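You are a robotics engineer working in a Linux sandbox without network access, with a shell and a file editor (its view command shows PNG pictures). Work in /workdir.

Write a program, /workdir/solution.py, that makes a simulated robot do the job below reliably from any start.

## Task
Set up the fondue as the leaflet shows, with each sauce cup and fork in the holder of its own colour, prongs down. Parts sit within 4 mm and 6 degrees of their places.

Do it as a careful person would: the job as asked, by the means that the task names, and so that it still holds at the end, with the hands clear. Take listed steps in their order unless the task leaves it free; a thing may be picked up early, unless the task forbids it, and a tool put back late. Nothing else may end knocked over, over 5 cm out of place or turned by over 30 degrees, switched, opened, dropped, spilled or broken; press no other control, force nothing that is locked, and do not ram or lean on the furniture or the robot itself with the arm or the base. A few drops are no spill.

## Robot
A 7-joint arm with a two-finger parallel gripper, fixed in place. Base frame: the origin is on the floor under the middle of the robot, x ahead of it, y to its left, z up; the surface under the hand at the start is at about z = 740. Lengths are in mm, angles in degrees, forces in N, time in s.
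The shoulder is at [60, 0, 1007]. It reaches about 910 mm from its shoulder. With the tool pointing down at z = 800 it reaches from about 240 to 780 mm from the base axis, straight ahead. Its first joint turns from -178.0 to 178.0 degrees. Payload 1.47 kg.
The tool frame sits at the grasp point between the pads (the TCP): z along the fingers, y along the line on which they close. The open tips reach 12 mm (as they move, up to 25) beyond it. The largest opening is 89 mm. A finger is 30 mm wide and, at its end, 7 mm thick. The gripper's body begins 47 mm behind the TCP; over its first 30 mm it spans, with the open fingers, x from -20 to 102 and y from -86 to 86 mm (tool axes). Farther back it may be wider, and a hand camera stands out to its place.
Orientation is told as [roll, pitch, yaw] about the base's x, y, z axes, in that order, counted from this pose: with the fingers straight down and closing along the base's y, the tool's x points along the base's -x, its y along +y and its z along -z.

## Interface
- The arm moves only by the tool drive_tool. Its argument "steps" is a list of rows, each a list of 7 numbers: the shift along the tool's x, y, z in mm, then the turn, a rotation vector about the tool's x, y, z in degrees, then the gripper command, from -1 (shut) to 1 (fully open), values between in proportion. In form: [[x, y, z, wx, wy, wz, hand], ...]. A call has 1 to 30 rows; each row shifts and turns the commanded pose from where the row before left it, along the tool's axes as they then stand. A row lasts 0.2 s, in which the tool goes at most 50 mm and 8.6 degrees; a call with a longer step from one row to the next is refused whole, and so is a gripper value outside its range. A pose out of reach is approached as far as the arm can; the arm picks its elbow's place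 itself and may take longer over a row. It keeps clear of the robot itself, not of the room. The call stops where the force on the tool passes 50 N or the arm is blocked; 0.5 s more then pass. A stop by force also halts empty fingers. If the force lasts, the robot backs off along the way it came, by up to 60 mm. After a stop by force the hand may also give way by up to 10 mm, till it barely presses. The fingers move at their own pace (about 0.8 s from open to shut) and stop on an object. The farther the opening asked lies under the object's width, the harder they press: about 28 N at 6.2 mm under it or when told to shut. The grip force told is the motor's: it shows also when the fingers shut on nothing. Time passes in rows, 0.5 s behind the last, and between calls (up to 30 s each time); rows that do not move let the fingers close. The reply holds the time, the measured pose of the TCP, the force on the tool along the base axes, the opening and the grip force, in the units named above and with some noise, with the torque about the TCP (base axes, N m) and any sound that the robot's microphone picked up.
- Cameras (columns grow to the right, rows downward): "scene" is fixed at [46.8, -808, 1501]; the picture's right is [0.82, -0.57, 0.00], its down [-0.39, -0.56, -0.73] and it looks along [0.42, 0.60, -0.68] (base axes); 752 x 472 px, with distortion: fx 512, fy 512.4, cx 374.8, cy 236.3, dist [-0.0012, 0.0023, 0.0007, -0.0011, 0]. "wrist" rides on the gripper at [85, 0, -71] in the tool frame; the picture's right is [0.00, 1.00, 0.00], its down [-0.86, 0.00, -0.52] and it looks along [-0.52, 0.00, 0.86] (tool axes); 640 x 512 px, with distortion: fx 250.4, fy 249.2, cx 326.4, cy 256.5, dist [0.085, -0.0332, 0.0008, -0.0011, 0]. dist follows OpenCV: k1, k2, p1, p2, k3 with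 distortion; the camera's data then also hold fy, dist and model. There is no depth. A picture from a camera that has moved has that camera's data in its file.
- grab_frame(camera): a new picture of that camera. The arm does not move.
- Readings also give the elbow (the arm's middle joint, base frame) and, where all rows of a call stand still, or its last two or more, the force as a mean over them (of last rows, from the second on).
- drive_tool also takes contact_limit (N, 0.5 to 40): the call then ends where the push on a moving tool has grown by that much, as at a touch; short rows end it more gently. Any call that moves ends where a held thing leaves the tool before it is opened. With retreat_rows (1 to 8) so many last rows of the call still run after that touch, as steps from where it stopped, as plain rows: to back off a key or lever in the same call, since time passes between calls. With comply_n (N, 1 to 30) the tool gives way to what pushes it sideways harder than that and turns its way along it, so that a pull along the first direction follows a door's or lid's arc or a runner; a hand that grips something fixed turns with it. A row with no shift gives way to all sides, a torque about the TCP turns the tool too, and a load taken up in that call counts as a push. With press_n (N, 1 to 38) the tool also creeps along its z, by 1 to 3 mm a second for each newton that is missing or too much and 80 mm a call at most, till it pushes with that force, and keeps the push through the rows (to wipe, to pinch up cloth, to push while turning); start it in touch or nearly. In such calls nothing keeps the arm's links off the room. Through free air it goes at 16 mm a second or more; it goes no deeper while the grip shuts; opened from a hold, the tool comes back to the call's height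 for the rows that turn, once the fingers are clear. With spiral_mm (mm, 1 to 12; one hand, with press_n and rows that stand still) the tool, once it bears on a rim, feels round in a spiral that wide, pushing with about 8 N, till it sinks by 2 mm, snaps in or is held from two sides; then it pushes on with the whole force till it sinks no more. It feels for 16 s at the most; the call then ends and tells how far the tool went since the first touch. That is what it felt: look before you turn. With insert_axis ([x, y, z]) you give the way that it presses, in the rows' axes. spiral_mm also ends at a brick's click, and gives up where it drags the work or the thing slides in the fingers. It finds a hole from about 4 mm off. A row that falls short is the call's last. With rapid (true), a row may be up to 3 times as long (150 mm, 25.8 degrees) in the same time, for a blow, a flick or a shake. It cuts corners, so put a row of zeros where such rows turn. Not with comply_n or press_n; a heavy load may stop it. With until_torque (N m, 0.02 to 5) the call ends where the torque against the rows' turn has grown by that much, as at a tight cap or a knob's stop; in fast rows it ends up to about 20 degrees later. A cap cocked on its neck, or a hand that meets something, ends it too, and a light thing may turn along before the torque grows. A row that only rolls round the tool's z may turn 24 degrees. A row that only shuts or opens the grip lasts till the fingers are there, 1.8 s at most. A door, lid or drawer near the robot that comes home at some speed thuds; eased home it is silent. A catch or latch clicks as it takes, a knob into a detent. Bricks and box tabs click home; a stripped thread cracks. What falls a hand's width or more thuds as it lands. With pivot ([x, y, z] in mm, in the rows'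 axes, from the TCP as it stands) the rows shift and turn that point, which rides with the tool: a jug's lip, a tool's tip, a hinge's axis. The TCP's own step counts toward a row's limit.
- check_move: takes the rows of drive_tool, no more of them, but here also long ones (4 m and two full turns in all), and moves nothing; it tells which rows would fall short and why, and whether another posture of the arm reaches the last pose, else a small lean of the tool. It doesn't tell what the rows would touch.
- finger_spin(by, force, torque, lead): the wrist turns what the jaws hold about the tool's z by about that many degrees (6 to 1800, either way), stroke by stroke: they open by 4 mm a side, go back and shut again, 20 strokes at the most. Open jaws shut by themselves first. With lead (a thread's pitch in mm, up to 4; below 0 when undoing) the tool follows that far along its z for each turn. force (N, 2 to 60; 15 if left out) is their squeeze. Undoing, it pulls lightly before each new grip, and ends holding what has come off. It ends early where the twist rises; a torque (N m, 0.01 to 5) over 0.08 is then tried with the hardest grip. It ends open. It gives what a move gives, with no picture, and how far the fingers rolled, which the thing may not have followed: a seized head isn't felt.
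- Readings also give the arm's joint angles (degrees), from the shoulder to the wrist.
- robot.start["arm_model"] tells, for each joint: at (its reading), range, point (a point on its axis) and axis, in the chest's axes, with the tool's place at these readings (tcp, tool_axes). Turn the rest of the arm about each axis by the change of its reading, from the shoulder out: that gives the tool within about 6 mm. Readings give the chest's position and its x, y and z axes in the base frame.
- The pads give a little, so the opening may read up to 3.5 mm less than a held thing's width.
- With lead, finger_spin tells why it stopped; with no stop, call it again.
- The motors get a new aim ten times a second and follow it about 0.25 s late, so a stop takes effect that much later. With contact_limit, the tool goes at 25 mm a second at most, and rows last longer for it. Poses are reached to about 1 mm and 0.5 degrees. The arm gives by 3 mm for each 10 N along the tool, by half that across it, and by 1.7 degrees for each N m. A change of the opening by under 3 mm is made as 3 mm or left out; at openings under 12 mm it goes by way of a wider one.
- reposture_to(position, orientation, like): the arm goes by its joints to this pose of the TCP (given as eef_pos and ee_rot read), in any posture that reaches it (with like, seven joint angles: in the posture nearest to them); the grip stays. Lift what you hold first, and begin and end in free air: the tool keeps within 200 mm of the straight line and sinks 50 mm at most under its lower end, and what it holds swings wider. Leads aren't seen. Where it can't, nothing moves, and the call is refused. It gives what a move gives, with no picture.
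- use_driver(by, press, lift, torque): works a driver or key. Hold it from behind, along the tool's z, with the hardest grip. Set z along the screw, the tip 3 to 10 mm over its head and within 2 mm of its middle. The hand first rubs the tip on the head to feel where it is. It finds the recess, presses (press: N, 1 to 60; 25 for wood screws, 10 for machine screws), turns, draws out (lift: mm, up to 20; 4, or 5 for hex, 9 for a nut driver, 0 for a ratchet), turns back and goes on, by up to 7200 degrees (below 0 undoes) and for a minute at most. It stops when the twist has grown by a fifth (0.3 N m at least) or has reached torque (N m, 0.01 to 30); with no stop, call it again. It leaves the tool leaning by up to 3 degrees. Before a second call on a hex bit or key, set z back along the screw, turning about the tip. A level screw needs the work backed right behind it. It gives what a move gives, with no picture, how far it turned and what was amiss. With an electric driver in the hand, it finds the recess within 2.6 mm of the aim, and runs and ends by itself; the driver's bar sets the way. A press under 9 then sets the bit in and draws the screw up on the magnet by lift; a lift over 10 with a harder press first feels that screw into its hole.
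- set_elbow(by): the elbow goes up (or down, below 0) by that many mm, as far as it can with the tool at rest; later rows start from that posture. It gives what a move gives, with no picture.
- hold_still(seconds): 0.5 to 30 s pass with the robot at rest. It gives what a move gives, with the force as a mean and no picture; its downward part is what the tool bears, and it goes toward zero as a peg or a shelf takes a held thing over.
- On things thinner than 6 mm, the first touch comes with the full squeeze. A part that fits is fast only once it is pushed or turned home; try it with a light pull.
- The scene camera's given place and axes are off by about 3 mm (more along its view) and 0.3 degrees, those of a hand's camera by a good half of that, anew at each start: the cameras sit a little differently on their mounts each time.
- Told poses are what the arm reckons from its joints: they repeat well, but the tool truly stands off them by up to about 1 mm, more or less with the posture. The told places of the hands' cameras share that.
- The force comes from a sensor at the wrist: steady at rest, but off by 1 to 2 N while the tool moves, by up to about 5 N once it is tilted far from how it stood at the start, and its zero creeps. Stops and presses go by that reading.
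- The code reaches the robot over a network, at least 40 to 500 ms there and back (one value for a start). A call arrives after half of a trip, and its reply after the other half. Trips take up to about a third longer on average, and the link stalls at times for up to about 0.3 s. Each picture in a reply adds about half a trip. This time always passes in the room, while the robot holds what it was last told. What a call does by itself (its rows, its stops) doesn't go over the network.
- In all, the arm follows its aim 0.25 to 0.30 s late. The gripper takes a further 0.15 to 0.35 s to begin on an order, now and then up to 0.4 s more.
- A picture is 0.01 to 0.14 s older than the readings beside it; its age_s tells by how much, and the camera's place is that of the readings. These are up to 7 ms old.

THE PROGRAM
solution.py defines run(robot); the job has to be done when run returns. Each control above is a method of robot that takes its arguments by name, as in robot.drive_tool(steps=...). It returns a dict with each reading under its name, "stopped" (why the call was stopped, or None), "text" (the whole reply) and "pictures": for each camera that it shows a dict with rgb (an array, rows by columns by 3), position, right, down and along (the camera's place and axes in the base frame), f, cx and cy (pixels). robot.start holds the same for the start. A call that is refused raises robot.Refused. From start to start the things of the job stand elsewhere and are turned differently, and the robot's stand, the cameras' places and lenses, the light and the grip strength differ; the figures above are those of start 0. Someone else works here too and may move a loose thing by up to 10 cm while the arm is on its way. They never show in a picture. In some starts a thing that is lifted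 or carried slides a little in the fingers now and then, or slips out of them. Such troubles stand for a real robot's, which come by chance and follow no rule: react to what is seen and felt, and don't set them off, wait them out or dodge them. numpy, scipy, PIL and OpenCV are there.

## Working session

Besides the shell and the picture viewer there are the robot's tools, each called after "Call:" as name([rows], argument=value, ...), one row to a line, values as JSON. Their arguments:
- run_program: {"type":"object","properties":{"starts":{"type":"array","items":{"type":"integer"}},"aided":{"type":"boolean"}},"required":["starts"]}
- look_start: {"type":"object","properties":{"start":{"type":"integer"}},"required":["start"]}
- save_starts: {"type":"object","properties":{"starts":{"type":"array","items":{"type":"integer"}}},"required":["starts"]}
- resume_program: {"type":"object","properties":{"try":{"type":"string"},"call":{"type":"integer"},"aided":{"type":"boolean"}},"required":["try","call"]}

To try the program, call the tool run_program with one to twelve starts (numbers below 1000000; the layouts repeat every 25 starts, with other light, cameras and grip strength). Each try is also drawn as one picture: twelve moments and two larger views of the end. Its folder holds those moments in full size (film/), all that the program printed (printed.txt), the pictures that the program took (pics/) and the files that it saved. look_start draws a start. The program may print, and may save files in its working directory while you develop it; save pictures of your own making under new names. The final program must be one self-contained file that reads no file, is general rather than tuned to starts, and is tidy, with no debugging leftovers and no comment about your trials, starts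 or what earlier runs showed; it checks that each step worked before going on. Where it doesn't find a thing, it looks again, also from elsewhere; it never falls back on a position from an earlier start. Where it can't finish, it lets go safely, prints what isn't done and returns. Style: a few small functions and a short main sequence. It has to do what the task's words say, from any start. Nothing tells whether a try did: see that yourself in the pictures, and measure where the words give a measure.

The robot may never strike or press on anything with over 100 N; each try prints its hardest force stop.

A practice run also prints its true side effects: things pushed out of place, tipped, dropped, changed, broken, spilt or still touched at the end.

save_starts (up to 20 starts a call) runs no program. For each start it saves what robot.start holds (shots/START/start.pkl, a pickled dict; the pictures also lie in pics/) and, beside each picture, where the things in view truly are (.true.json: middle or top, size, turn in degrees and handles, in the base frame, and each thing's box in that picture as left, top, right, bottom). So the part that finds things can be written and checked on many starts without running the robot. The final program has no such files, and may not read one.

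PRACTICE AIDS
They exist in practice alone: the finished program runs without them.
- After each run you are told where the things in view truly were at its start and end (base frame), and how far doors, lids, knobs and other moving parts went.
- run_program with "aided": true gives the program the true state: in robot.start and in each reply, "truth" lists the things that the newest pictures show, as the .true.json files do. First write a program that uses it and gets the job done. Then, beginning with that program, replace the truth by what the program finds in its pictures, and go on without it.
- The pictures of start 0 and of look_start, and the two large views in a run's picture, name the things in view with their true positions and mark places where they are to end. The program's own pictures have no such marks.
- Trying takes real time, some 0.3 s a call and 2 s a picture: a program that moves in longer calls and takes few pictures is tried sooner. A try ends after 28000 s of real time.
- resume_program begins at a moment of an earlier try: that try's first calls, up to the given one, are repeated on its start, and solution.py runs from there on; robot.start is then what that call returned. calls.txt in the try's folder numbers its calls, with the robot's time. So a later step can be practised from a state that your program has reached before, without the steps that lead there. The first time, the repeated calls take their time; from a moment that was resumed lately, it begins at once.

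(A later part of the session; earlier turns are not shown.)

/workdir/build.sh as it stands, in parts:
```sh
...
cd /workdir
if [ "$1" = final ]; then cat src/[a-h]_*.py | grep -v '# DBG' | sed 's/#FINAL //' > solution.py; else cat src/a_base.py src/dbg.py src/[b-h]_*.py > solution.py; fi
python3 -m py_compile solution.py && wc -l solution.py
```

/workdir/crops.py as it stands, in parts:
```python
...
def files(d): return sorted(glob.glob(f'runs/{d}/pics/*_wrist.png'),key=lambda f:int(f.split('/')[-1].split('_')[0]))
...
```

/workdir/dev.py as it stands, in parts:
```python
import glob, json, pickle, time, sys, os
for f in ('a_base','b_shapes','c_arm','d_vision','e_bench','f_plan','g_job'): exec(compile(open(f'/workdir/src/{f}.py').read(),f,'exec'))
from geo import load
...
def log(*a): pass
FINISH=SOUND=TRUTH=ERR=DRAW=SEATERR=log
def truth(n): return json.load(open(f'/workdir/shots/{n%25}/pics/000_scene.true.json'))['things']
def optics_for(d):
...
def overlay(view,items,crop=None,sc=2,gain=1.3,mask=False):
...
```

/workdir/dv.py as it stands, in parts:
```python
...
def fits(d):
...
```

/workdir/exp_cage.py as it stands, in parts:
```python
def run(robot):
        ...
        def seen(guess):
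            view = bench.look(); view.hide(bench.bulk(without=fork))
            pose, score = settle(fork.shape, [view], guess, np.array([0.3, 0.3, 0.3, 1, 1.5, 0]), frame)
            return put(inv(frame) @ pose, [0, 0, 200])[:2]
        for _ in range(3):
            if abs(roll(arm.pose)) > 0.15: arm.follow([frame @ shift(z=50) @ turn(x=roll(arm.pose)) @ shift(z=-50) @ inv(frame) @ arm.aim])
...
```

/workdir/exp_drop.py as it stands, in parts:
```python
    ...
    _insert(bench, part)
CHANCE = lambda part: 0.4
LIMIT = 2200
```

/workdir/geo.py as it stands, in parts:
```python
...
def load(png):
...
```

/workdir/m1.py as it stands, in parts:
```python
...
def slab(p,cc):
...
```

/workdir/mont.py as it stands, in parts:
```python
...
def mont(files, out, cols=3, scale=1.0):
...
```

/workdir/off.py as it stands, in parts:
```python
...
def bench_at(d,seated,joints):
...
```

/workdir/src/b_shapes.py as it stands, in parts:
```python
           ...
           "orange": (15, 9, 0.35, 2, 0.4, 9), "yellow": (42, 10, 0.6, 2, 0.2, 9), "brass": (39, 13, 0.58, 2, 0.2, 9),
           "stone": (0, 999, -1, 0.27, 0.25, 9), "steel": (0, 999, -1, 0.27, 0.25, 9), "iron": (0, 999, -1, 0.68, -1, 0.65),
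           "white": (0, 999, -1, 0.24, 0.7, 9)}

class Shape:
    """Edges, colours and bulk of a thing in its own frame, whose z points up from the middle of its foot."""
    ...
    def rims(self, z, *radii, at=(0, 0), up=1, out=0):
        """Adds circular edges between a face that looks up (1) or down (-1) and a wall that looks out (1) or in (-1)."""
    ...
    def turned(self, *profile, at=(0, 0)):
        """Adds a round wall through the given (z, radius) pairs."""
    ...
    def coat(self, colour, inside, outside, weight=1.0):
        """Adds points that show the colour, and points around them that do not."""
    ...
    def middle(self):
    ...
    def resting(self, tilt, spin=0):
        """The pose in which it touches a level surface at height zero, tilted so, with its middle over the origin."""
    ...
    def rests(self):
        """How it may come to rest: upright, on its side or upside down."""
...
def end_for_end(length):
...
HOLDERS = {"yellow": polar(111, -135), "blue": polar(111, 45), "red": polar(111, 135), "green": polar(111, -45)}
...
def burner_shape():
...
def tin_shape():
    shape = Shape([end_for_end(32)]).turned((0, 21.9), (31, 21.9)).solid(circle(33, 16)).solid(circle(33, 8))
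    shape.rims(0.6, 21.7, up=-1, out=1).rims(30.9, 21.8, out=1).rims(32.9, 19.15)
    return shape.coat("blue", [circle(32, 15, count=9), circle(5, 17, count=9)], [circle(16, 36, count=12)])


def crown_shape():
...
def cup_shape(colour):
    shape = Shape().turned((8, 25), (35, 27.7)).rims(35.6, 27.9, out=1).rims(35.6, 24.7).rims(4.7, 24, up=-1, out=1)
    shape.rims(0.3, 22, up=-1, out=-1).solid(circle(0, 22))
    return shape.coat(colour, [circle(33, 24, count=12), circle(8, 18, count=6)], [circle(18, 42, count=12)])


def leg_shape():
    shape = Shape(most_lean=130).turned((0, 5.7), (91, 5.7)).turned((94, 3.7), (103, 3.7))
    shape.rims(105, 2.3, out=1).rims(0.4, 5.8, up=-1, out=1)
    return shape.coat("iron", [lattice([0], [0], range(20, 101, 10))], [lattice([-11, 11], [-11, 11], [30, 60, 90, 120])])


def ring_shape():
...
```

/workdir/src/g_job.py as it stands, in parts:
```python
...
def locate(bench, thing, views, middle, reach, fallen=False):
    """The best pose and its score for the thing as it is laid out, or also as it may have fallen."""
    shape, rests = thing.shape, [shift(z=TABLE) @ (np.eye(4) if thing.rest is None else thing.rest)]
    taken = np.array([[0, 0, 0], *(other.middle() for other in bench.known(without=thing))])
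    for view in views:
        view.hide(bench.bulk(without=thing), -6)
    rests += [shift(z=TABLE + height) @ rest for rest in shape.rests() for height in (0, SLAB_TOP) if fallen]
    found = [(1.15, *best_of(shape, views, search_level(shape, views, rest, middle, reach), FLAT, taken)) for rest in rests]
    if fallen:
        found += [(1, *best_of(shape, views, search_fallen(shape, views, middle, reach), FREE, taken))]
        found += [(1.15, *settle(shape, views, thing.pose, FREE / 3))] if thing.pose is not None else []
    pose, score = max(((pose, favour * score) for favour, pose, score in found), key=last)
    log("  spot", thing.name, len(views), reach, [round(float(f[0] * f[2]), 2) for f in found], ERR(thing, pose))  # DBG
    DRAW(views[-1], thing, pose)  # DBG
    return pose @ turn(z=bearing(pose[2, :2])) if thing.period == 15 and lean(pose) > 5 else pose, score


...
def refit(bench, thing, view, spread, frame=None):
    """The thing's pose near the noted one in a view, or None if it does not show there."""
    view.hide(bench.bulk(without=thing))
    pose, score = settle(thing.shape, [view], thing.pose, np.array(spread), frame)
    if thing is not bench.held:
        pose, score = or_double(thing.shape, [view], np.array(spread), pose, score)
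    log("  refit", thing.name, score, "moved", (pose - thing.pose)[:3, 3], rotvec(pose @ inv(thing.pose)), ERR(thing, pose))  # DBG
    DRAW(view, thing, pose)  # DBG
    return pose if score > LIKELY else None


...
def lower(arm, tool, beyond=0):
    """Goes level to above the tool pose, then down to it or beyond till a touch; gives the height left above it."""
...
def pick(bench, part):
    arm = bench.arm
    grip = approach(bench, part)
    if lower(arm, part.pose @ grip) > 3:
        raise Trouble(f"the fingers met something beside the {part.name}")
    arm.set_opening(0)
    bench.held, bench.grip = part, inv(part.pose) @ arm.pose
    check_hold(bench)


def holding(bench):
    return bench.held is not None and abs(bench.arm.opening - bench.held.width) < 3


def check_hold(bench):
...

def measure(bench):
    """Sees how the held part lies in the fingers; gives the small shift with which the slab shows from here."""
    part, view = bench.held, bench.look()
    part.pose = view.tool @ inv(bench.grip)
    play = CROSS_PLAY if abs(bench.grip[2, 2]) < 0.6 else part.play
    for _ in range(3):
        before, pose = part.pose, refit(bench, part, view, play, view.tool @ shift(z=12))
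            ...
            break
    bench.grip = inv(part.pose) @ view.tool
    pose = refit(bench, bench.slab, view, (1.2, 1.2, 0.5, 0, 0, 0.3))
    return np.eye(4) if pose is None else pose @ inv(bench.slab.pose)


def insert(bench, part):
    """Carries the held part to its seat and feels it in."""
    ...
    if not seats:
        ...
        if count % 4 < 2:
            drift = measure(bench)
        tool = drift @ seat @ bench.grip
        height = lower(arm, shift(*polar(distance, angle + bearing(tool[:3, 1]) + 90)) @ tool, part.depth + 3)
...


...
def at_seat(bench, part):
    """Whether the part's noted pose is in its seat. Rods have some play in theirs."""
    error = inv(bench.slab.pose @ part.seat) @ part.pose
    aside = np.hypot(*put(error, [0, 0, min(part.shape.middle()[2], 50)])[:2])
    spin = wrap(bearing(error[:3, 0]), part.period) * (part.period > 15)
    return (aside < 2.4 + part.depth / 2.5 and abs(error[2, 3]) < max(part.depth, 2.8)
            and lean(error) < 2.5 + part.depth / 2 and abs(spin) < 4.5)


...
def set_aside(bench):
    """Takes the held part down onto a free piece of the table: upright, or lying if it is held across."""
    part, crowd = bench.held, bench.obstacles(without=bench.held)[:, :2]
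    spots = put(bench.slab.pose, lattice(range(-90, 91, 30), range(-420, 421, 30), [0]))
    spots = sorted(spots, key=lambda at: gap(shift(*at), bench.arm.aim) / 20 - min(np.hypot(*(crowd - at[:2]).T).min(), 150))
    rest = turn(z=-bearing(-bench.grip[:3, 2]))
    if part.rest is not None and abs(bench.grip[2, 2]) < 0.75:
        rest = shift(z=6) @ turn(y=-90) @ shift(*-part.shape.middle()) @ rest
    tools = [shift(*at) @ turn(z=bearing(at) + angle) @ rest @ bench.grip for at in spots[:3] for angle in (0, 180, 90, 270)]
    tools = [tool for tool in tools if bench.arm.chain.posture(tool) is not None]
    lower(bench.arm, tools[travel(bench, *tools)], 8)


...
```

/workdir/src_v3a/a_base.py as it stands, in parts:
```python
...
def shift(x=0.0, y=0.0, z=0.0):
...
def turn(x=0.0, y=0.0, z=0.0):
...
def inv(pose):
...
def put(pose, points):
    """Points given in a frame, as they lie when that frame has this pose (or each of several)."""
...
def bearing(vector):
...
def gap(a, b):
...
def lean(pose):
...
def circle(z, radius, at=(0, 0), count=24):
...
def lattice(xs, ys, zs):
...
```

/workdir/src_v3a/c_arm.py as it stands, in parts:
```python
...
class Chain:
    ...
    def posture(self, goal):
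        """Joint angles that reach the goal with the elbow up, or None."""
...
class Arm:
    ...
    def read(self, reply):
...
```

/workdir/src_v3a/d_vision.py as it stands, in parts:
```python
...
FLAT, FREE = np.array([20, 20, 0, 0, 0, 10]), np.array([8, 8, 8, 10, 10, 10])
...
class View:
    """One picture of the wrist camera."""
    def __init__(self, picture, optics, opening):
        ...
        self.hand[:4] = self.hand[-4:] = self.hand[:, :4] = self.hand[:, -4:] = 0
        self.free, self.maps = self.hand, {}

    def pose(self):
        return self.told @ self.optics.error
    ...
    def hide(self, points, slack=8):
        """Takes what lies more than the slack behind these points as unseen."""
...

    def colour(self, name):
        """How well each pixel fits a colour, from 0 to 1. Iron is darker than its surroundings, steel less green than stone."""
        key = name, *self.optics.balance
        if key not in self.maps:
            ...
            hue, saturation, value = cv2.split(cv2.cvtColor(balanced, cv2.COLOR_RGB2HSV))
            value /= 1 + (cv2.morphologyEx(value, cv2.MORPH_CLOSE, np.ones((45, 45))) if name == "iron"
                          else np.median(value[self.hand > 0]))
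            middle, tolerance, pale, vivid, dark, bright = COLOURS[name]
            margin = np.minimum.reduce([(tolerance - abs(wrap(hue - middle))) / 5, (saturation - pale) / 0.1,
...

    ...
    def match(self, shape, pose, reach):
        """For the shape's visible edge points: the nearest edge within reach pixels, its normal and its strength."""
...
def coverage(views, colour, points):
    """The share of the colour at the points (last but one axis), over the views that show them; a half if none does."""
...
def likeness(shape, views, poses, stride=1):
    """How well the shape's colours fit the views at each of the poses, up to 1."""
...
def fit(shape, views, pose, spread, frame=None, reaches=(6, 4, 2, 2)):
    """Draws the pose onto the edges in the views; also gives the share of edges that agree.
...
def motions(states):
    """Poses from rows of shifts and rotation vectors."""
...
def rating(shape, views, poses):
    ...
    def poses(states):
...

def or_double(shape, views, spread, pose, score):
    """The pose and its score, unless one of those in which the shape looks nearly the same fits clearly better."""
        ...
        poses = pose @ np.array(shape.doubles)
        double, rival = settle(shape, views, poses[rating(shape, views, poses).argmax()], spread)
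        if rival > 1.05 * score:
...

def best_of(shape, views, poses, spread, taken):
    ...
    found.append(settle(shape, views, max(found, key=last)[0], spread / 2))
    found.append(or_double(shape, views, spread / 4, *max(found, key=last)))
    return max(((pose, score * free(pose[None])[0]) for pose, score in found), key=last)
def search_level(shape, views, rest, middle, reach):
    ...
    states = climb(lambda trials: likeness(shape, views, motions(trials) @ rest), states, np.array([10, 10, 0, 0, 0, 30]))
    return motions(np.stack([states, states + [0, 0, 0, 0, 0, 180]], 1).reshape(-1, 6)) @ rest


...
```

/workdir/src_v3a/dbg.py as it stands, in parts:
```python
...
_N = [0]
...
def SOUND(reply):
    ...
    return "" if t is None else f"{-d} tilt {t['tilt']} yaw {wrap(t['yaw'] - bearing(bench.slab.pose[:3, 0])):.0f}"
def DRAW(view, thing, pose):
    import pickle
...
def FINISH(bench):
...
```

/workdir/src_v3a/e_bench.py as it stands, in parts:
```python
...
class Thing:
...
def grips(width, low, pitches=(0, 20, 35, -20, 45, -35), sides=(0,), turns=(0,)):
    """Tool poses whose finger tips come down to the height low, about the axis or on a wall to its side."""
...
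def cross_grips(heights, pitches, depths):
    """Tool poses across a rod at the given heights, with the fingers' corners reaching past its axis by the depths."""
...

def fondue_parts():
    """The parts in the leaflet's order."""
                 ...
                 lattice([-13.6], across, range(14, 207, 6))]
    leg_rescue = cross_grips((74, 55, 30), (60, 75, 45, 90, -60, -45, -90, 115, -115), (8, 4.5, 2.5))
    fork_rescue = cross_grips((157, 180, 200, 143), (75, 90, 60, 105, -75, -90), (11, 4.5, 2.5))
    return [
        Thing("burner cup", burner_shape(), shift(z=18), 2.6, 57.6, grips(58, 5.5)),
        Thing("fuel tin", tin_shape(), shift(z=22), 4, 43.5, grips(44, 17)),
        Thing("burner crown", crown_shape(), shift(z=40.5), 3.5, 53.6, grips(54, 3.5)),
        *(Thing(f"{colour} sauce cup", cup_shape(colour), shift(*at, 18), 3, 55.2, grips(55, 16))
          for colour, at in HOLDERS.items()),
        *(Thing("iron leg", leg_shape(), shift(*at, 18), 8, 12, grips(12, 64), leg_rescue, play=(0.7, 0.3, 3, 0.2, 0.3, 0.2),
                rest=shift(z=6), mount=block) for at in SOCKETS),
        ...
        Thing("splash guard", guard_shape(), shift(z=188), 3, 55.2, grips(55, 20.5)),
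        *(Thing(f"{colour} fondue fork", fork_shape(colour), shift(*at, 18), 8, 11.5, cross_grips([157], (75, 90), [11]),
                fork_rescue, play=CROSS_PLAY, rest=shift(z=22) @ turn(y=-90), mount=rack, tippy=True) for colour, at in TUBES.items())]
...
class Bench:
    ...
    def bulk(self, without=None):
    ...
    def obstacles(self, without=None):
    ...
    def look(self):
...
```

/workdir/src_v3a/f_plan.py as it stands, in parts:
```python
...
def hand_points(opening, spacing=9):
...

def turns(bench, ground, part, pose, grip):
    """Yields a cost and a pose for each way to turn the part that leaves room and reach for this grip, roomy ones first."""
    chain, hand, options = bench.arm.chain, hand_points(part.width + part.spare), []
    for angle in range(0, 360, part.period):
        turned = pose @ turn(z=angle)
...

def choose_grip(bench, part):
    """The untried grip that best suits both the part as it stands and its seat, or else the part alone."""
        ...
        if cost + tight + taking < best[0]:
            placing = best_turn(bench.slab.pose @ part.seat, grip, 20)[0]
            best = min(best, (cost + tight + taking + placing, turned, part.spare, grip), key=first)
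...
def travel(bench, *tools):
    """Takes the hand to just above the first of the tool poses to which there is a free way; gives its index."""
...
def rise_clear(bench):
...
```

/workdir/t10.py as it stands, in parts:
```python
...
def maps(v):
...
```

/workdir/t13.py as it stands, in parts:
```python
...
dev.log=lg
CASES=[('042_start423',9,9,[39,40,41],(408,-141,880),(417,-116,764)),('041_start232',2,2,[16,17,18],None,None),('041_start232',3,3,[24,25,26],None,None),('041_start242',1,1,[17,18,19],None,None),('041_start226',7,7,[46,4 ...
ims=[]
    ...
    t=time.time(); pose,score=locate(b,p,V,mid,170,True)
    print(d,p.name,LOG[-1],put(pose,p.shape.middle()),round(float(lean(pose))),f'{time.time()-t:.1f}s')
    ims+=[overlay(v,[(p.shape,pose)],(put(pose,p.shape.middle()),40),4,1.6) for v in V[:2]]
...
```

View /workdir/v/a.png

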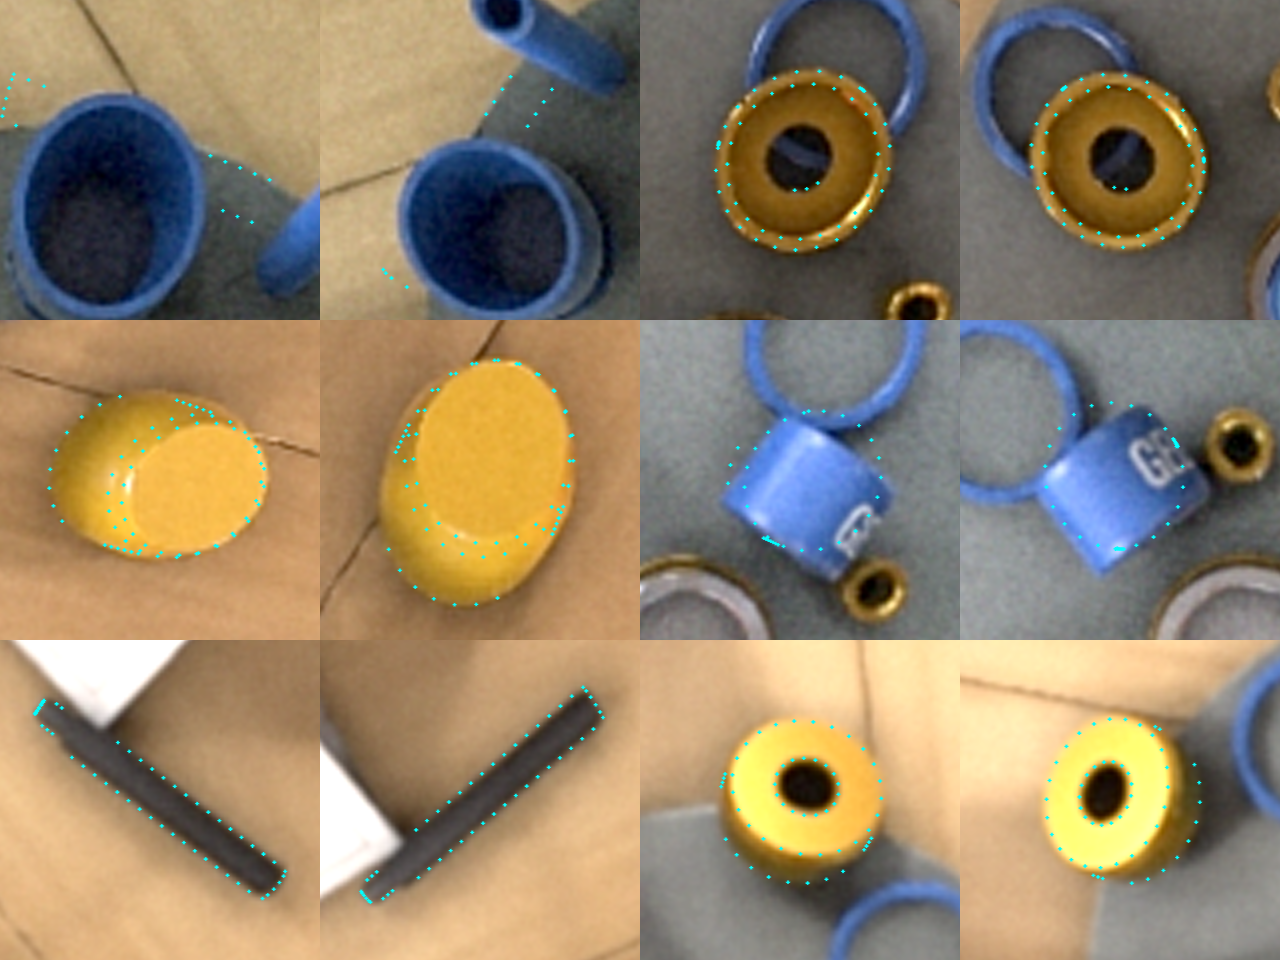

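```bash
cd /workdir && cat > t14.py <<'E'
from off import *
from crops import files
ims=[]
d,seated,i,looks='042_start423',9,9,[39,40,41]
b=bench_at(d,seated,[0,15,0,100,0,65,0]); p=b.parts[i]
F=[f for f in fits(d) if f[0]==looks[-1]][-1]; o=optics_for(d); o.error,o.balance=F[3],F[4]
V=[View(load(files(d)[n]),o,89) for n in looks]; p.pose=None
for v in V: v.hide(b.bulk(without=p),-6)
for yaw in (-43,137):
    pose=shift(417,-116,758)@turn(z=yaw)@p.shape.rests()[1]
    pose,ag=fit(p.shape,V,pose,FLAT); print(put(pose,p.shape.middle()),ag,likeness(p.shape,V,pose),[float(coverage(V,'iron',put(pose,q))) for q in p.shape.coats[0][1:3]],rating(p.shape,V,pose[None]))
for v in V: ims.append(overlay(v,[(p.shape,pose)],(put(pose,p.shape.middle()),50),4,2.2))
for v in V:
    w=View(dict(v.lens,rgb=np.dstack([v.colour('iron')*255]*2+[(v.free<4999)*120])),o,89); ims.append(overlay(w,[],(put(pose,p.shape.middle()),50),4,1))
mont(ims,'v/a.png',3,1)
E
export OMP_NUM_THREADS=1; python3 t14.py
```

```text
[ 417.88 -117.46  763.14] 0.5350092342177584 0.1400467354983569 [0.9405080711140352, 0.8004613356156783] [0.25]
[ 416.77 -116.55  763.14] 0.47098067989802317 0.3104516337899601 [0.9411562891567455, 0.6307046553667854] [0.29]
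```

View /workdir/v/a.png

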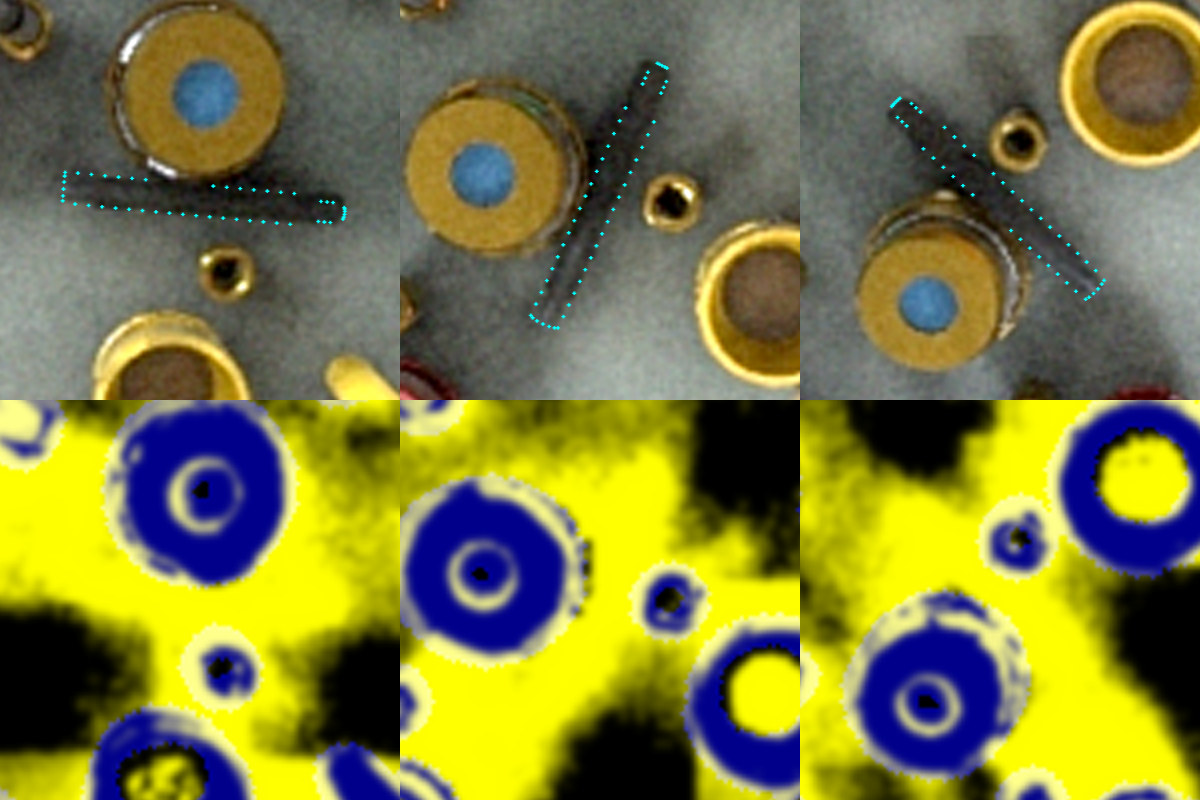

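```bash
cd /workdir && cat > t15.py <<'E'
from off import *
from crops import files
def iron(v,mode):
    bal=(v.image*v.optics.balance).astype(np.float32)
    h,s,val=cv2.split(cv2.cvtColor(bal,cv2.COLOR_RGB2HSV))
    clo=cv2.morphologyEx(val,cv2.MORPH_CLOSE,np.ones((45,45)))
    med=lambda k,hand: cv2.medianBlur(np.where((v.hand>0)|(not hand),val,255).clip(0,255).astype(np.uint8),k).astype(np.float32)
    bg={'old':lambda:clo,'m45':lambda:med(45,1),'m45x':lambda:1.15*med(45,1),'m31x':lambda:1.15*med(31,1),'m61x':lambda:1.15*med(61,1),'m45x25':lambda:1.25*med(45,1),'geo':lambda:np.sqrt(clo*med(45,1))}[mode]()
    val=val/(1+bg)
    return cv2.GaussianBlur(np.clip(np.minimum((0.68-s)/0.1,(0.65-val)/0.3)+0.5,0,1).astype(np.float32),(0,0),1)
MODES=['old','m45','m45x','m31x','m61x','m45x25','geo']
def row(shape,V,pose):
    out=[]
    for m in MODES:
        for v in V: v.maps[('iron',*v.optics.balance)]=iron(v,m)
        out.append(float(likeness(shape,V,pose)))
    return out
d='042_start423'; b=bench_at(d,9,[0,15,0,100,0,65,0]); p=b.parts[9]
F=[f for f in fits(d) if f[0]==41][-1]; o=optics_for(d); o.error,o.balance=F[3],F[4]
V=[View(load(files(d)[n]),o,89) for n in (39,40,41)]
for v in V: v.hide(b.bulk(without=p),-6)
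print(MODES); print(np.array(row(p.shape,V,shift(417,-116,758)@turn(z=137)@p.shape.rests()[1])))
R={}
SH={'iron leg':leg_shape(),'pot ring':ring_shape()}
for d in [x.split('/')[1] for x in sorted(glob.glob('runs/04[02]_*')+glob.glob('runs/036_*'))]:
    fs=files(d); Fs=fits(d); o=optics_for(d)
    for k,f in enumerate(Fs):
        if f[1] not in SH or f[0]<12: continue
        z=f[2][2,3]; tool=f[5]@inv(o.place)
        inhand=k+1<len(Fs) and Fs[k+1][1]=='slab' and Fs[k+1][0]==f[0]
        kind='hand' if inhand else 'table' if z<750 else 'seat'
        o.error,o.balance=F[3],f[4]; o.error=f[3]
        try: v=View(load(fs[f[0]]),o,{'hand':11,'table':33,'seat':29}[kind])
        except IndexError: continue
        R.setdefault((f[1],kind),[]).append(row(SH[f[1]],[v],f[2]))
for k,r in R.items(): r=np.array(r); print(k,len(r),'\n p10',np.percentile(r,10,axis=0),'\n med',np.median(r,0))
E
export OMP_NUM_THREADS=1; time python3 t15.py
```

```text
['old', 'm45', 'm45x', 'm31x', 'm61x', 'm45x25', 'geo']
[0.27 0.68 0.62 0.68 0.57 0.55 0.51]Traceback (most recent call last):
  File "/workdir/t15.py", line 26, in <module>
    fs=files(d); Fs=fits(d); o=optics_for(d)
                    ~~~~^^^
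  File "/workdir/dv.py", line 8, in fits
    with open(f'runs/{d}/fits.pkl','rb') as f:
         ~~~~^^^^^^^^^^^^^^^^^^^^^^^^^^^
FileNotFoundError: [Errno 2] No such file or directory: 'runs/036_start302/fits.pkl'

real	0m0.898s
user	0m0.813s
sys	0m0.076s
```

```bash
cd /workdir && sed -i "s/+glob.glob('runs\/036_\*')/+glob.glob('runs\/03[789]_*')/" t15.py && export OMP_NUM_THREADS=1; time python3 t15.py
```

```text
['old', 'm45', 'm45x', 'm31x', 'm61x', 'm45x25', 'geo']
[0.27 0.68 0.62 0.68 0.57 0.55 0.51]Traceback (most recent call last):
  File "/workdir/t15.py", line 26, in <module>
    fs=files(d); Fs=fits(d); o=optics_for(d)
                    ~~~~^^^
  File "/workdir/dv.py", line 8, in fits
    with open(f'runs/{d}/fits.pkl','rb') as f:
         ~~~~^^^^^^^^^^^^^^^^^^^^^^^^^^^
FileNotFoundError: [Errno 2] No such file or directory: 'runs/038_start0/fits.pkl'

real	0m13.127s
user	0m12.470s
sys	0m0.475s
```

```bash
cd /workdir && sed -i "s/    fs=files(d); Fs=fits(d)/    if not os.path.exists(f'runs\/{d}\/fits.pkl'): continue\n    fs=files(d); Fs=fits(d)/" t15.py && export OMP_NUM_THREADS=1; time python3 t15.py
```

```text
['old', 'm45', 'm45x', 'm31x', 'm61x', 'm45x25', 'geo']
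[0.27 0.68 0.62 0.68 0.57 0.55 0.51]
('iron leg', 'seat') 81 
 p10 [0.34 0.19 0.23 0.18 0.27 0.29 0.35] 
 med [0.52 0.53 0.57 0.52 0.56 0.54 0.58]
('iron leg', 'table') 81 
 p10 [0.33 0.11 0.17 0.06 0.28 0.22 0.25] 
 med [0.62 0.67 0.66 0.67 0.65 0.63 0.66]
('iron leg', 'hand') 65 
 p10 [0.27 0.32 0.35 0.08 0.35 0.34 0.34] 
 med [0.39 0.44 0.46 0.21 0.45 0.44 0.46]
('pot ring', 'table') 17 
 p10 [0.48 0.27 0.29 0.22 0.36 0.3  0.36] 
 med [0.61 0.32 0.34 0.24 0.41 0.33 0.47]
('pot ring', 'hand') 17 
 p10 [0.38 0.15 0.17 0.12 0.21 0.17 0.25] 
 med [0.41 0.2  0.23 0.19 0.28 0.25 0.3 ]
('pot ring', 'seat') 27 
 p10 [0.27 0.15 0.17 0.11 0.19 0.16 0.2 ] 
 med [0.36 0.23 0.21 0.2  0.26 0.2  0.28]
real	0m31.823s
user	0m29.534s
sys	0m2.703s
```

```bash
cd /workdir && cat > ed.py <<'E'
def sub(f,a,b):
    s=open(f).read(); assert s.count(a)==1,(f,a,s.count(a)); open(f,'w').write(s.replace(a,b))
A,B,C,D,E,F,G=[f'src/{n}.py' for n in ('a_base','b_shapes','c_arm','d_vision','e_bench','f_plan','g_job')]
E
python3 - <<'E'
from ed import *
sub(B,'''"steel": (0, 999, -1, 0.27, 0.25, 9), "iron": (0, 999, -1, 0.68, -1, 0.65),
           "white": (0, 999, -1, 0.24, 0.7, 9)}''','''"steel": (0, 999, -1, 0.27, 0.25, 9), "white": (0, 999, -1, 0.24, 0.7, 9),
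           "iron": (0, 999, -1, 0.68, -1, 0.65), "slim iron": (0, 999, -1, 0.68, -1, 0.75)}''')
sub(B,'''shape.coat("iron", [lattice([0], [0], range(20, 101, 10))]''','''shape.coat("slim iron", [lattice([0], [0], range(20, 101, 10))]''')
sub(D,'''    def colour(self, name):
        """How well each pixel fits a colour, from 0 to 1. Iron is darker than its surroundings, steel less green than stone."""
''','''    def backdrop(self, name, value):
        """The brightness against which a colour is judged: iron is told by being darker than its surroundings."""
        if name == "iron":
            return cv2.morphologyEx(value, cv2.MORPH_CLOSE, np.ones((45, 45)))
        if name == "slim iron":
            return cv2.medianBlur(np.where(self.hand > 0, value, 255).clip(0, 254).astype(np.uint8), 61)
        return np.median(value[self.hand > 0])

    def colour(self, name):
        """How well each pixel fits a colour, from 0 to 1. Steel is less green than stone."""
''')
sub(D,'''            value /= 1 + (cv2.morphologyEx(value, cv2.MORPH_CLOSE, np.ones((45, 45))) if name == "iron"
                          else np.median(value[self.hand > 0]))
''','''            value /= 1 + self.backdrop(name, value)
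''')
sub(D,'''    return motions(np.stack([states, states + [0, 0, 0, 0, 0, 180]], 1).reshape(-1, 6)) @ rest
''','''    poses = motions(np.vstack([states + [0, 0, 0, 0, 0, angle] for angle in range(0, 360, 30)])) @ rest
    return poses[np.argsort(-likeness(shape, views, poses))]
''')
E
export OMP_NUM_THREADS=1; (python3 t12.py runs/036_* runs/040_* > /tmp/a.txt 2>&1 &) ; python3 t13.py; time python3 t12.py runs/041_* runs/042_*; cat /tmp/a.txt
```

```text
042_start423 iron leg [0.14, 0.15, 0.17, 0.22, 0.32, 0.28] [ 417.89 -117.49  763.14] 90 2.4s
041_start232 burner crown [0.47, 0.48, 0.64, 0.28, 0.23, 0.48, 0.64, 0.66] [545.57 -78.94 769.37] 168 4.9s
041_start232 yellow sauce cup [0.34, 0.33, 0.25, 0.2, 0.16, 0.48, 0.34, 0.4] [ 392.64 -645.59  757.5 ] 180 3.6s
041_start242 fuel tin [0.35, 0.35, 0.36, 0.23, 0.34, 0.36, 0.35, 0.39] [357.08 434.4  762.15] 172 4.3s
041_start226 iron leg [0.18, 0.23, 0.23, 0.52, 0.39, 0.61] [ 764.23 -221.22  742.65] 90 2.5s
041_start226 burner crown [0.36, 0.37, 0.34, 0.22, 0.21, 0.33, 0.35, 0.61] [527.66 141.52 760.35] 33 4.7s
041_start226
041_start232
041_start242
041_start248
042_start407
042_start416
042_start420
042_start421
042_start423
036_start302
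036_start307
036_start316
036_start322
040_start224
040_start232
040_start246
040_start248
real	4m59.344s
user	4m56.491s
sys	0m0.492s
```

View /workdir/v/a.png

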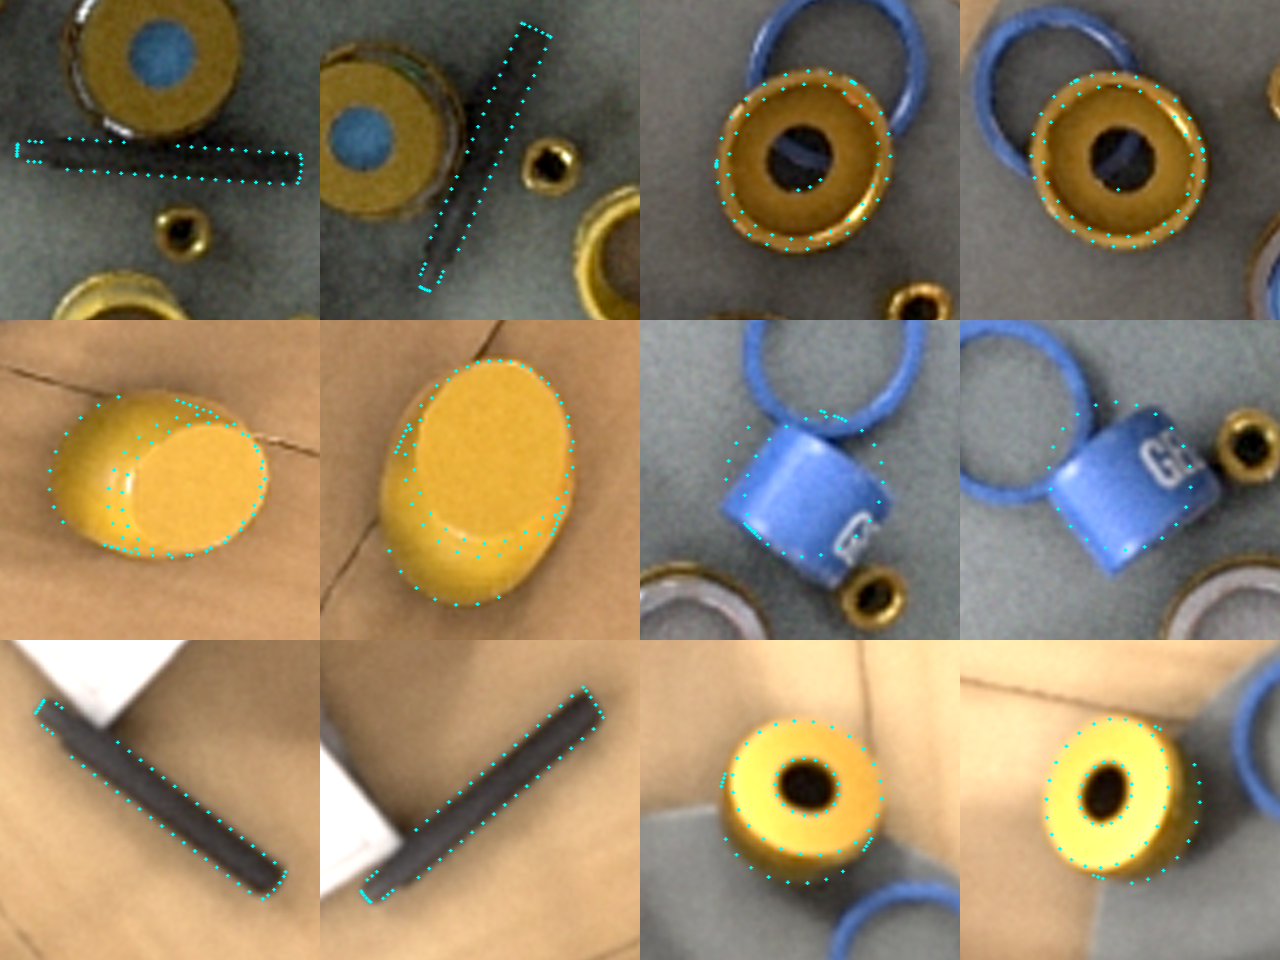

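```bash
cd /workdir && cat > t14.py <<'E'
from off import *
from crops import files
ims=[]
d,seated,i,looks='041_start242',1,1,[17,18,19]
b=bench_at(d,seated,[0,15,0,100,0,65,0]); p=b.parts[i]; print(b.slab.pose[:3,3])
F=[f for f in fits(d) if f[0]==looks[-1]][-1]; o=optics_for(d); o.error,o.balance=F[3],F[4]
V=[View(load(files(d)[n]),o,89) for n in looks]; p.pose=None
for v in V: v.hide(b.bulk(without=p),-6)
m=put(F[2],p.shape.middle()); print(m); R=[]
for yaw in range(0,360,20):
    pose=shift(m[0]+.7,m[1]-6.9,758)@turn(z=yaw)@p.shape.rests()[1]
    pose,ag=fit(p.shape,V,pose,FLAT); R.append((ag*likeness(p.shape,V,pose),yaw,ag,pose))
R.sort(key=first,reverse=True)
for s,yaw,ag,pose in R[:4]: print(s,yaw,ag,put(pose,p.shape.middle()),bearing(pose[:3,2]),lean(pose),[float(coverage(V,'blue',put(pose,q))) for q in p.shape.coats[0][1:3]],rating(p.shape,V,pose[None]))
pose=R[0][3]
for v in V: ims.append(overlay(v,[(p.shape,pose)],(put(pose,p.shape.middle()),40),4,1.5))
mont(ims,'v/a.png',3,1)
E
export OMP_NUM_THREADS=1; python3 t14.py
```

```text
[349.63 363.64 740.  ]
[357.26 432.92 765.2 ]
0.2967645593979419 260 0.6633529975269419 [358.66 426.84 779.7 ] 81.58912006578758 90.0 [0.9267078427707448, 0.479337346964869] [0.49]
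0.2760458636728807 280 0.6399500722599756 [358.75 426.96 779.7 ] 82.94602545860565 90.0 [0.9253111306358787, 0.49395581771587505] [0.48]
0.23484639226879533 240 0.5239694585222353 [358.48 426.27 779.7 ] 77.46705894516906 90.0 [0.9220902358784395, 0.473883974141088] [0.45]
0.18543971031870943 100 0.5463778260749113 [358.51 426.16 779.7 ] -96.28498459050316 90.0 [0.8330783423255472, 0.493680033190497] [0.46]
```

View /workdir/v/a.png

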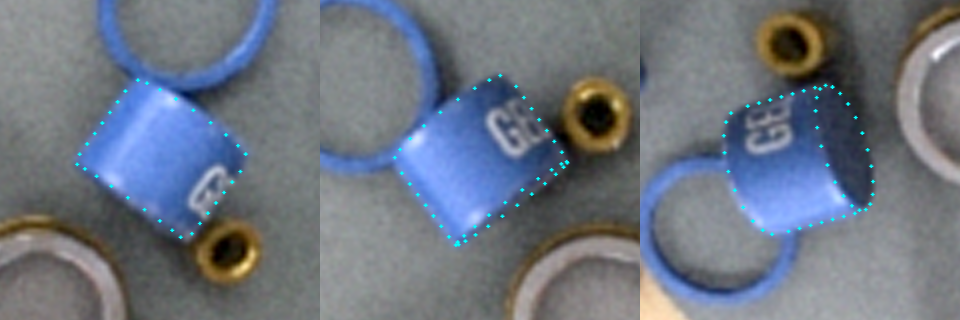

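```bash
cd /workdir && python3 - <<'E'
from ed import *
sub(B,'''[circle(32, 15, count=9), circle(5, 17, count=9)], [circle(16, 36, count=12)])''','''[circle(32, 15, count=9), circle(5, 17, count=9)], [circle(z, 41, count=7) for z in (-6, 38)])''')
sub(B,'''[circle(33, 24, count=12), circle(8, 18, count=6)], [circle(18, 42, count=12)])''','''[circle(33, 24, count=12), circle(8, 18, count=6)], [circle(z, 47, count=7) for z in (-6, 42)])''')
sub(B,'''Shape(most_lean=130).turned((0, 5.7), (91, 5.7)).turned((94, 3.7), (103, 3.7))
    shape.rims(105, 2.3, out=1).rims(0.4, 5.8, up=-1, out=1)''','''Shape([end_for_end(105)], most_lean=130).turned((0, 5.7), (91, 5.7)).turned((94, 3.7), (103, 3.7))
    shape.turned((1, 5.7), (12, 5.7)).turned((95, 3.7), (104, 3.7)).rims(105, 2.3, out=1).rims(0.4, 5.8, up=-1, out=1)''')
sub(E,'''def fondue_parts():''','''def round_part(name, shape, seat, depth, width, low):
    """A part that is taken across its width, also when it lies on its side or upside down."""
    rescue = [inv(rest) @ grip for rest in shape.rests()[1:]
              for grip in grips(width, max(put(rest, shape.middle())[2] - 14, 3), (60, 50, -35, 35, 0), turns=(0, 180))]
    return Thing(name, shape, seat, depth, width, grips(width, low), rescue)


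def fondue_parts():''')
sub(E,'''        Thing("burner cup", burner_shape(), shift(z=18), 2.6, 57.6, grips(58, 5.5)),
        Thing("fuel tin", tin_shape(), shift(z=22), 4, 43.5, grips(44, 17)),
        Thing("burner crown", crown_shape(), shift(z=40.5), 3.5, 53.6, grips(54, 3.5)),
        *(Thing(f"{colour} sauce cup", cup_shape(colour), shift(*at, 18), 3, 55.2, grips(55, 16))
          for colour, at in HOLDERS.items()),
''','''        round_part("burner cup", burner_shape(), shift(z=18), 2.6, 57.6, 5.5),
        round_part("fuel tin", tin_shape(), shift(z=22), 4, 43.5, 17),
        round_part("burner crown", crown_shape(), shift(z=40.5), 3.5, 53.6, 3.5),
        *(round_part(f"{colour} sauce cup", cup_shape(colour), shift(*at, 18), 3, 55.2, 16) for colour, at in HOLDERS.items()),
''')
sub(E,'''cross_grips((74, 55, 30), (60, 75, 45, 90, -60, -45, -90, 115, -115), (8, 4.5, 2.5))''','''cross_grips((74, 55, 88, 30, 10), (60, 75, 45, 90, -60, -45, -90, 115, -115), (8, 4.5, 2.5))''')
sub(F,'''def choose_grip(bench, part):''','''def laid_down(part, grip):
    """How the part can be put on a level surface with this grip: as near to upright as the hand allows. Rods are laid flat."""
    hand, across = put(grip, hand_points(part.width + part.spare, 22)), part.mount is not None and abs(grip[2, 2]) < 0.75
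    poses = [part.shape.resting(tilt, -bearing(-grip[:3, 2])) for tilt in (0, 75, 90, 180)[2 * across:]]
    return next((pose for pose in poses if put(pose, hand)[:, 2].min() > 1), poses[-1])


def choose_grip(bench, part):''')
sub(F,'''grip, 20)[0]''','''grip, 20 + lean(laid_down(part, grip)) / 9)[0]''')
sub(G,'''    """Takes the held part down onto a free piece of the table: upright, or lying if it is held across."""
    part, crowd = bench.held, bench.obstacles(without=bench.held)[:, :2]
    spots = put(bench.slab.pose, lattice(range(-90, 91, 30), range(-420, 421, 30), [0]))
    spots = sorted(spots, key=lambda at: gap(shift(*at), bench.arm.aim) / 20 - min(np.hypot(*(crowd - at[:2]).T).min(), 150))
    rest = turn(z=-bearing(-bench.grip[:3, 2]))
    if part.rest is not None and abs(bench.grip[2, 2]) < 0.75:
        rest = shift(z=6) @ turn(y=-90) @ shift(*-part.shape.middle()) @ rest
    tools = [shift(*at) @ turn(z=bearing(at) + angle) @ rest @ bench.grip for at in spots[:3] for angle in (0, 180, 90, 270)]
    tools = [tool for tool in tools if bench.arm.chain.posture(tool) is not None]
    lower(bench.arm, tools[travel(bench, *tools)], 8)
''','''    """Takes the held part down onto a free piece of the table."""
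    part, ground, crowd = bench.held, bench.ground(without=bench.held), bench.obstacles(without=bench.held)[:, :2]
    spots = put(bench.slab.pose, lattice(range(-90, 91, 30), range(-420, 421, 30), [0]))
    spots = sorted(spots, key=lambda at: gap(shift(*at), bench.arm.aim) / 20 - min(np.hypot(*(crowd - at[:2]).T).min(), 150))
    grip = laid_down(part, bench.grip) @ bench.grip
    places = (place for at in spots for _, place in islice(turns(bench, ground, part, shift(*at), grip, 30), 3))
    tools = [place @ grip for place in islice(places, 9)]
    lower(bench.arm, tools[travel(bench, *tools)], 8)
''')
sub(F,'''def turns(bench, ground, part, pose, grip):''','''def turns(bench, ground, part, pose, grip, period=None):''')
sub(F,'''range(0, 360, part.period)''','''range(0, 360, period or part.period)''')
sub(G,'''    if thing is not bench.held:
        pose, score''','''    if thing is not bench.held or thing.rest is not None:
        pose, score''')
sub(G,'''    aside = np.hypot(*put(error, [0, 0, min(part.shape.middle()[2], 50)])[:2])''','''    aside = np.hypot(*put(error, part.shape.middle())[:2])''')
sub(G,'''    return (aside < 2.4 + part.depth / 2.5 and abs(error[2, 3]) < max(part.depth, 2.8)
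            and lean(error) < 2.5 + part.depth / 2 and abs(spin) < 4.5)''','''    return aside < 3.8 and abs(error[2, 3]) < min(part.depth + 0.6, 4) and lean(error) < 2.5 + part.depth / 2 and abs(spin) < 4.5''')
sub(G,'''"""Whether the part's noted pose is in its seat. Rods have some play in theirs."""''','''"""Whether the part's noted pose is in its seat."""''')
E
export OMP_NUM_THREADS=1; python3 t13.py; grep -h "confirm" runs/04[02]_*/log.txt | python3 -c "
import sys,re,numpy as np
R={}
for l in sys.stdin:
    m=re.match(r'  confirm (.*?) \[(.*?)\] (\S+)',l); R.setdefault(m[1].split()[-1] if 'burner' not in m[1] else m[1],[]).append([*map(float,m[2].split()),float(m[3])])
for k,r in R.items(): r=np.array(r); print(k,len(r),'xy max',np.hypot(r[:,0],r[:,1]).max().round(1),'z',r[:,2].min(),r[:,2].max(),'lean',r[:,3].max())"
```

```text
042_start423 iron leg [0.14, 0.15, 0.13, 0.22, 0.34, 0.31] [ 417.56 -117.21  763.14] 90 3.7s
041_start232 burner crown [0.48, 0.48, 0.63, 0.28, 0.25, 0.47, 0.64, 0.65] [545.53 -79.12 769.74] 169 5.1s
041_start232 yellow sauce cup [0.33, 0.33, 0.23, 0.3, 0.24, 0.44, 0.33, 0.4] [ 392.61 -645.63  757.5 ] 180 3.8s
041_start242 fuel tin [0.33, 0.37, 0.39, 0.3, 0.54, 0.38, 0.4, 0.35] [358.66 426.82 779.7 ] 90 4.8s
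041_start226 iron leg [0.18, 0.23, 0.24, 0.52, 0.39, 0.62] [ 764.12 -220.64  742.59] 90 3.5s
041_start226 burner crown [0.37, 0.35, 0.35, 0.21, 0.22, 0.35, 0.34, 0.62] [527.59 141.52 760.49] 33 5.0s
burner cup 9 xy max 1.2 z -0.5 0.7 lean 0.77
tin 9 xy max 2.1 z -0.2 0.8 lean 1.47
burner crown 9 xy max 1.7 z 0.6 1.2 lean 0.61
cup 36 xy max 2.0 z 0.5 2.7 lean 2.6
leg 26 xy max 2.0 z -1.2 1.1 lean 1.33
ring 8 xy max 1.3 z -0.6 0.8 lean 0.87
pot 8 xy max 1.9 z -0.8 0.2 lean 0.66
guard 8 xy max 1.7 z 0.6 1.4 lean 0.68
fork 31 xy max 8.1 z -0.9 356.9 lean 179.09
```

```bash
cd /workdir && grep "confirm.*fork" runs/04[02]_*/log.txt | sed 's/runs.//;s/log.txt: *confirm//;s/fondue fork//;s/  */ /g' | cut -c1-120 | sort -t']' -k2 -n | tail -7; sed -i 's/round(float(lean(pose))),/round(float(lean(pose))),round(bearing(pose[:3,2])),/' t13.py; export OMP_NUM_THREADS=1; python3 t13.py | cut -c1-150 | grep leg
```

```text
042_start407/ yellow [ 0.5 -1.9 0.4] 1.87 TRUE [ 1.1 3.9 -0. ] tilt 2 yaw 94
040_start248/ blue [1.2 1.4 1. ] 1.92 TRUE [ 0.1 -3.3 -0. ] tilt 2 yaw -80
042_start420/ blue [-0.1 1.9 -0.1] 2.1 TRUE [-0.7 -3.3 -0. ] tilt 2 yaw -75
040_start224/ yellow [-1.2 -1.9 1.4] 2.18 TRUE [ 1.6 3.4 -0. ] tilt 2 yaw 62
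042_start420/ yellow [-0.1 -3.1 1.3] 2.46 TRUE [ 2.7 1.7 -0. ] tilt 2 yaw 76
040_start248/ yellow [ 0.6 8.1 356.9] 178.2 TRUE [-1.1 2.8 -0. ] tilt 1 yaw 74
040_start248/ red [ 2.1 -1.3 356.8] 179.09 TRUE 
042_start423 iron leg [0.14, 0.15, 0.13, 0.22, 0.34, 0.31] [ 417.56 -117.21  763.14] 90 137 3.6s
041_start226 iron leg [0.18, 0.23, 0.24, 0.52, 0.39, 0.62] [ 764.12 -220.64  742.59] 90 103 3.7s
```

```bash
cd /workdir && python3 - <<'E'
from ed import *
sub(D,'''def or_double(shape, views, spread, pose, score):''','''def or_double(shape, views, pose, score, spread, frame=None):''')
sub(D,'''poses[rating(shape, views, poses).argmax()], spread)''','''poses[rating(shape, views, poses).argmax()], spread, frame)''')
sub(D,'''or_double(shape, views, spread / 4, *max(found, key=last))''','''or_double(shape, views, *max(found, key=last), spread / 4)''')
sub(G,'''    if thing is not bench.held or thing.rest is not None:
        pose, score = or_double(thing.shape, [view], np.array(spread), pose, score)''','''    if thing is not bench.held or lean(pose) > 45:
        pose, score = or_double(thing.shape, [view], pose, score, np.array(spread), frame)''')
sub(G,'''    bench.held, bench.grip = part, inv(part.pose) @ arm.pose
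    check_hold(bench)
''','''    bench.held, bench.grip = part, inv(part.pose) @ arm.pose
    check_hold(bench)
    if not any(grip is usual for usual in part.grips):
        rise_clear(bench)
        check_hold(bench)
        measure(bench, bench.look())
''')
sub(G,'''def measure(bench):
    """Sees how the held part lies in the fingers; gives the small shift with which the slab shows from here."""
    part, view = bench.held, bench.look()
''','''def measure(bench, view):
    """Sees how the held part lies in the fingers."""
    part = bench.held
''')
sub(G,'''    bench.grip = inv(part.pose) @ view.tool
    pose = refit(''','''    bench.grip = inv(part.pose) @ view.tool


def slab_drift(bench, view):
    """The small shift with which the slab shows from here."""
    pose = refit(''')
sub(G,'''            drift = measure(bench)
''','''            view = bench.look()
            measure(bench, view)
            drift = slab_drift(bench, view)
''')
sub('src/dbg.py','''def DRAW(''','''def DUMP(bench, thing, views, middle, reach):
    import pickle
    with open("finds.pkl", "ab") as f:
        pickle.dump(dict(looks=[v.number for v in views], part=bench.parts.index(thing), middle=middle, reach=reach, truth=list(_TRUTH), joints=bench.arm.joints,
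                         poses=[(t.pose, t.berth) for t in [bench.slab, *bench.others, *bench.parts]], error=bench.optics.error, balance=bench.optics.balance), f)
def DRAW(''')
sub(G,'''    for view in views:
        view.hide(bench.bulk(without=thing), -6)
''','''    DUMP(bench, thing, views, middle, reach) if fallen else 0  # DBG
    for view in views:
        view.hide(bench.bulk(without=thing), -6)
''')
sub(D,'''        self.free, self.maps = self.hand, {}
''','''        self.free, self.maps = self.hand, {}
        self.number = _N[0]  # DBG
''')
sub('dev.py','FINISH=SOUND','_N=[0]\nDUMP=FINISH=SOUND')
sub('exp_drop.py','CHANCE = lambda part: 0.4','CHANCE = lambda part: 0.8 if "leg" in part.name else 0.6 if "fork" in part.name else 0.3')
sub('exp_drop.py','LIMIT = 2200','LIMIT = 2600')
E
cat > t16.py <<'E'
# planner on fallen things: offline
from off import *
dev.log=lambda *a: print(*a) if a[0]=='  plan' else 0
for d,seated,i,c,yaw,k in [('042_start423',9,9,(417,-116,758),137,1),('041_start226',7,7,(764,-221,740),283,1),('041_start242',1,1,(358.6,426.8,758),262,1),('041_start232',3,3,(392,-645,740),0,2),('041_start232',2,2,(545,-79,761),0,2)]:
    b=bench_at(d,seated,[0,15,0,100,0,65,0]); p=b.parts[i]; p.pose=shift(*c)@turn(z=yaw)@p.shape.rests()[k]
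    if k==1: p.pose=p.pose@turn(z=bearing(p.pose[2,:2]))
    t=time.time()
    try: g=choose_grip(b,p); print('  tool lean',round(180-lean(p.pose@g)),'at',g[:3,3],'laid',lean(laid_down(p,g)),f'{time.time()-t:.1f}s')
    except Trouble as e: print(e,f'{time.time()-t:.1f}s')
E
export OMP_NUM_THREADS=1; python3 t16.py
```

```text
  plan iron leg 16.865665014167952 [69, 10]
  tool lean 30 at [ 24.58   0.   100.46] laid 180.0 2.7s
there is no room to grip the iron leg 3.0s
  plan fuel tin 38.40366367812689 [10]
  tool lean 38 at [13.86  0.   20.98] laid 75.0 0.6s
  plan yellow sauce cup 35.49264741326054 [6]
  tool lean 34 at [10.53  0.    8.37] laid 75.0 2.2s
  plan burner crown 36.95161168719166 [20]
  tool lean 35 at [  3.64   0.   -12.66] laid 75.0 0.9s
```

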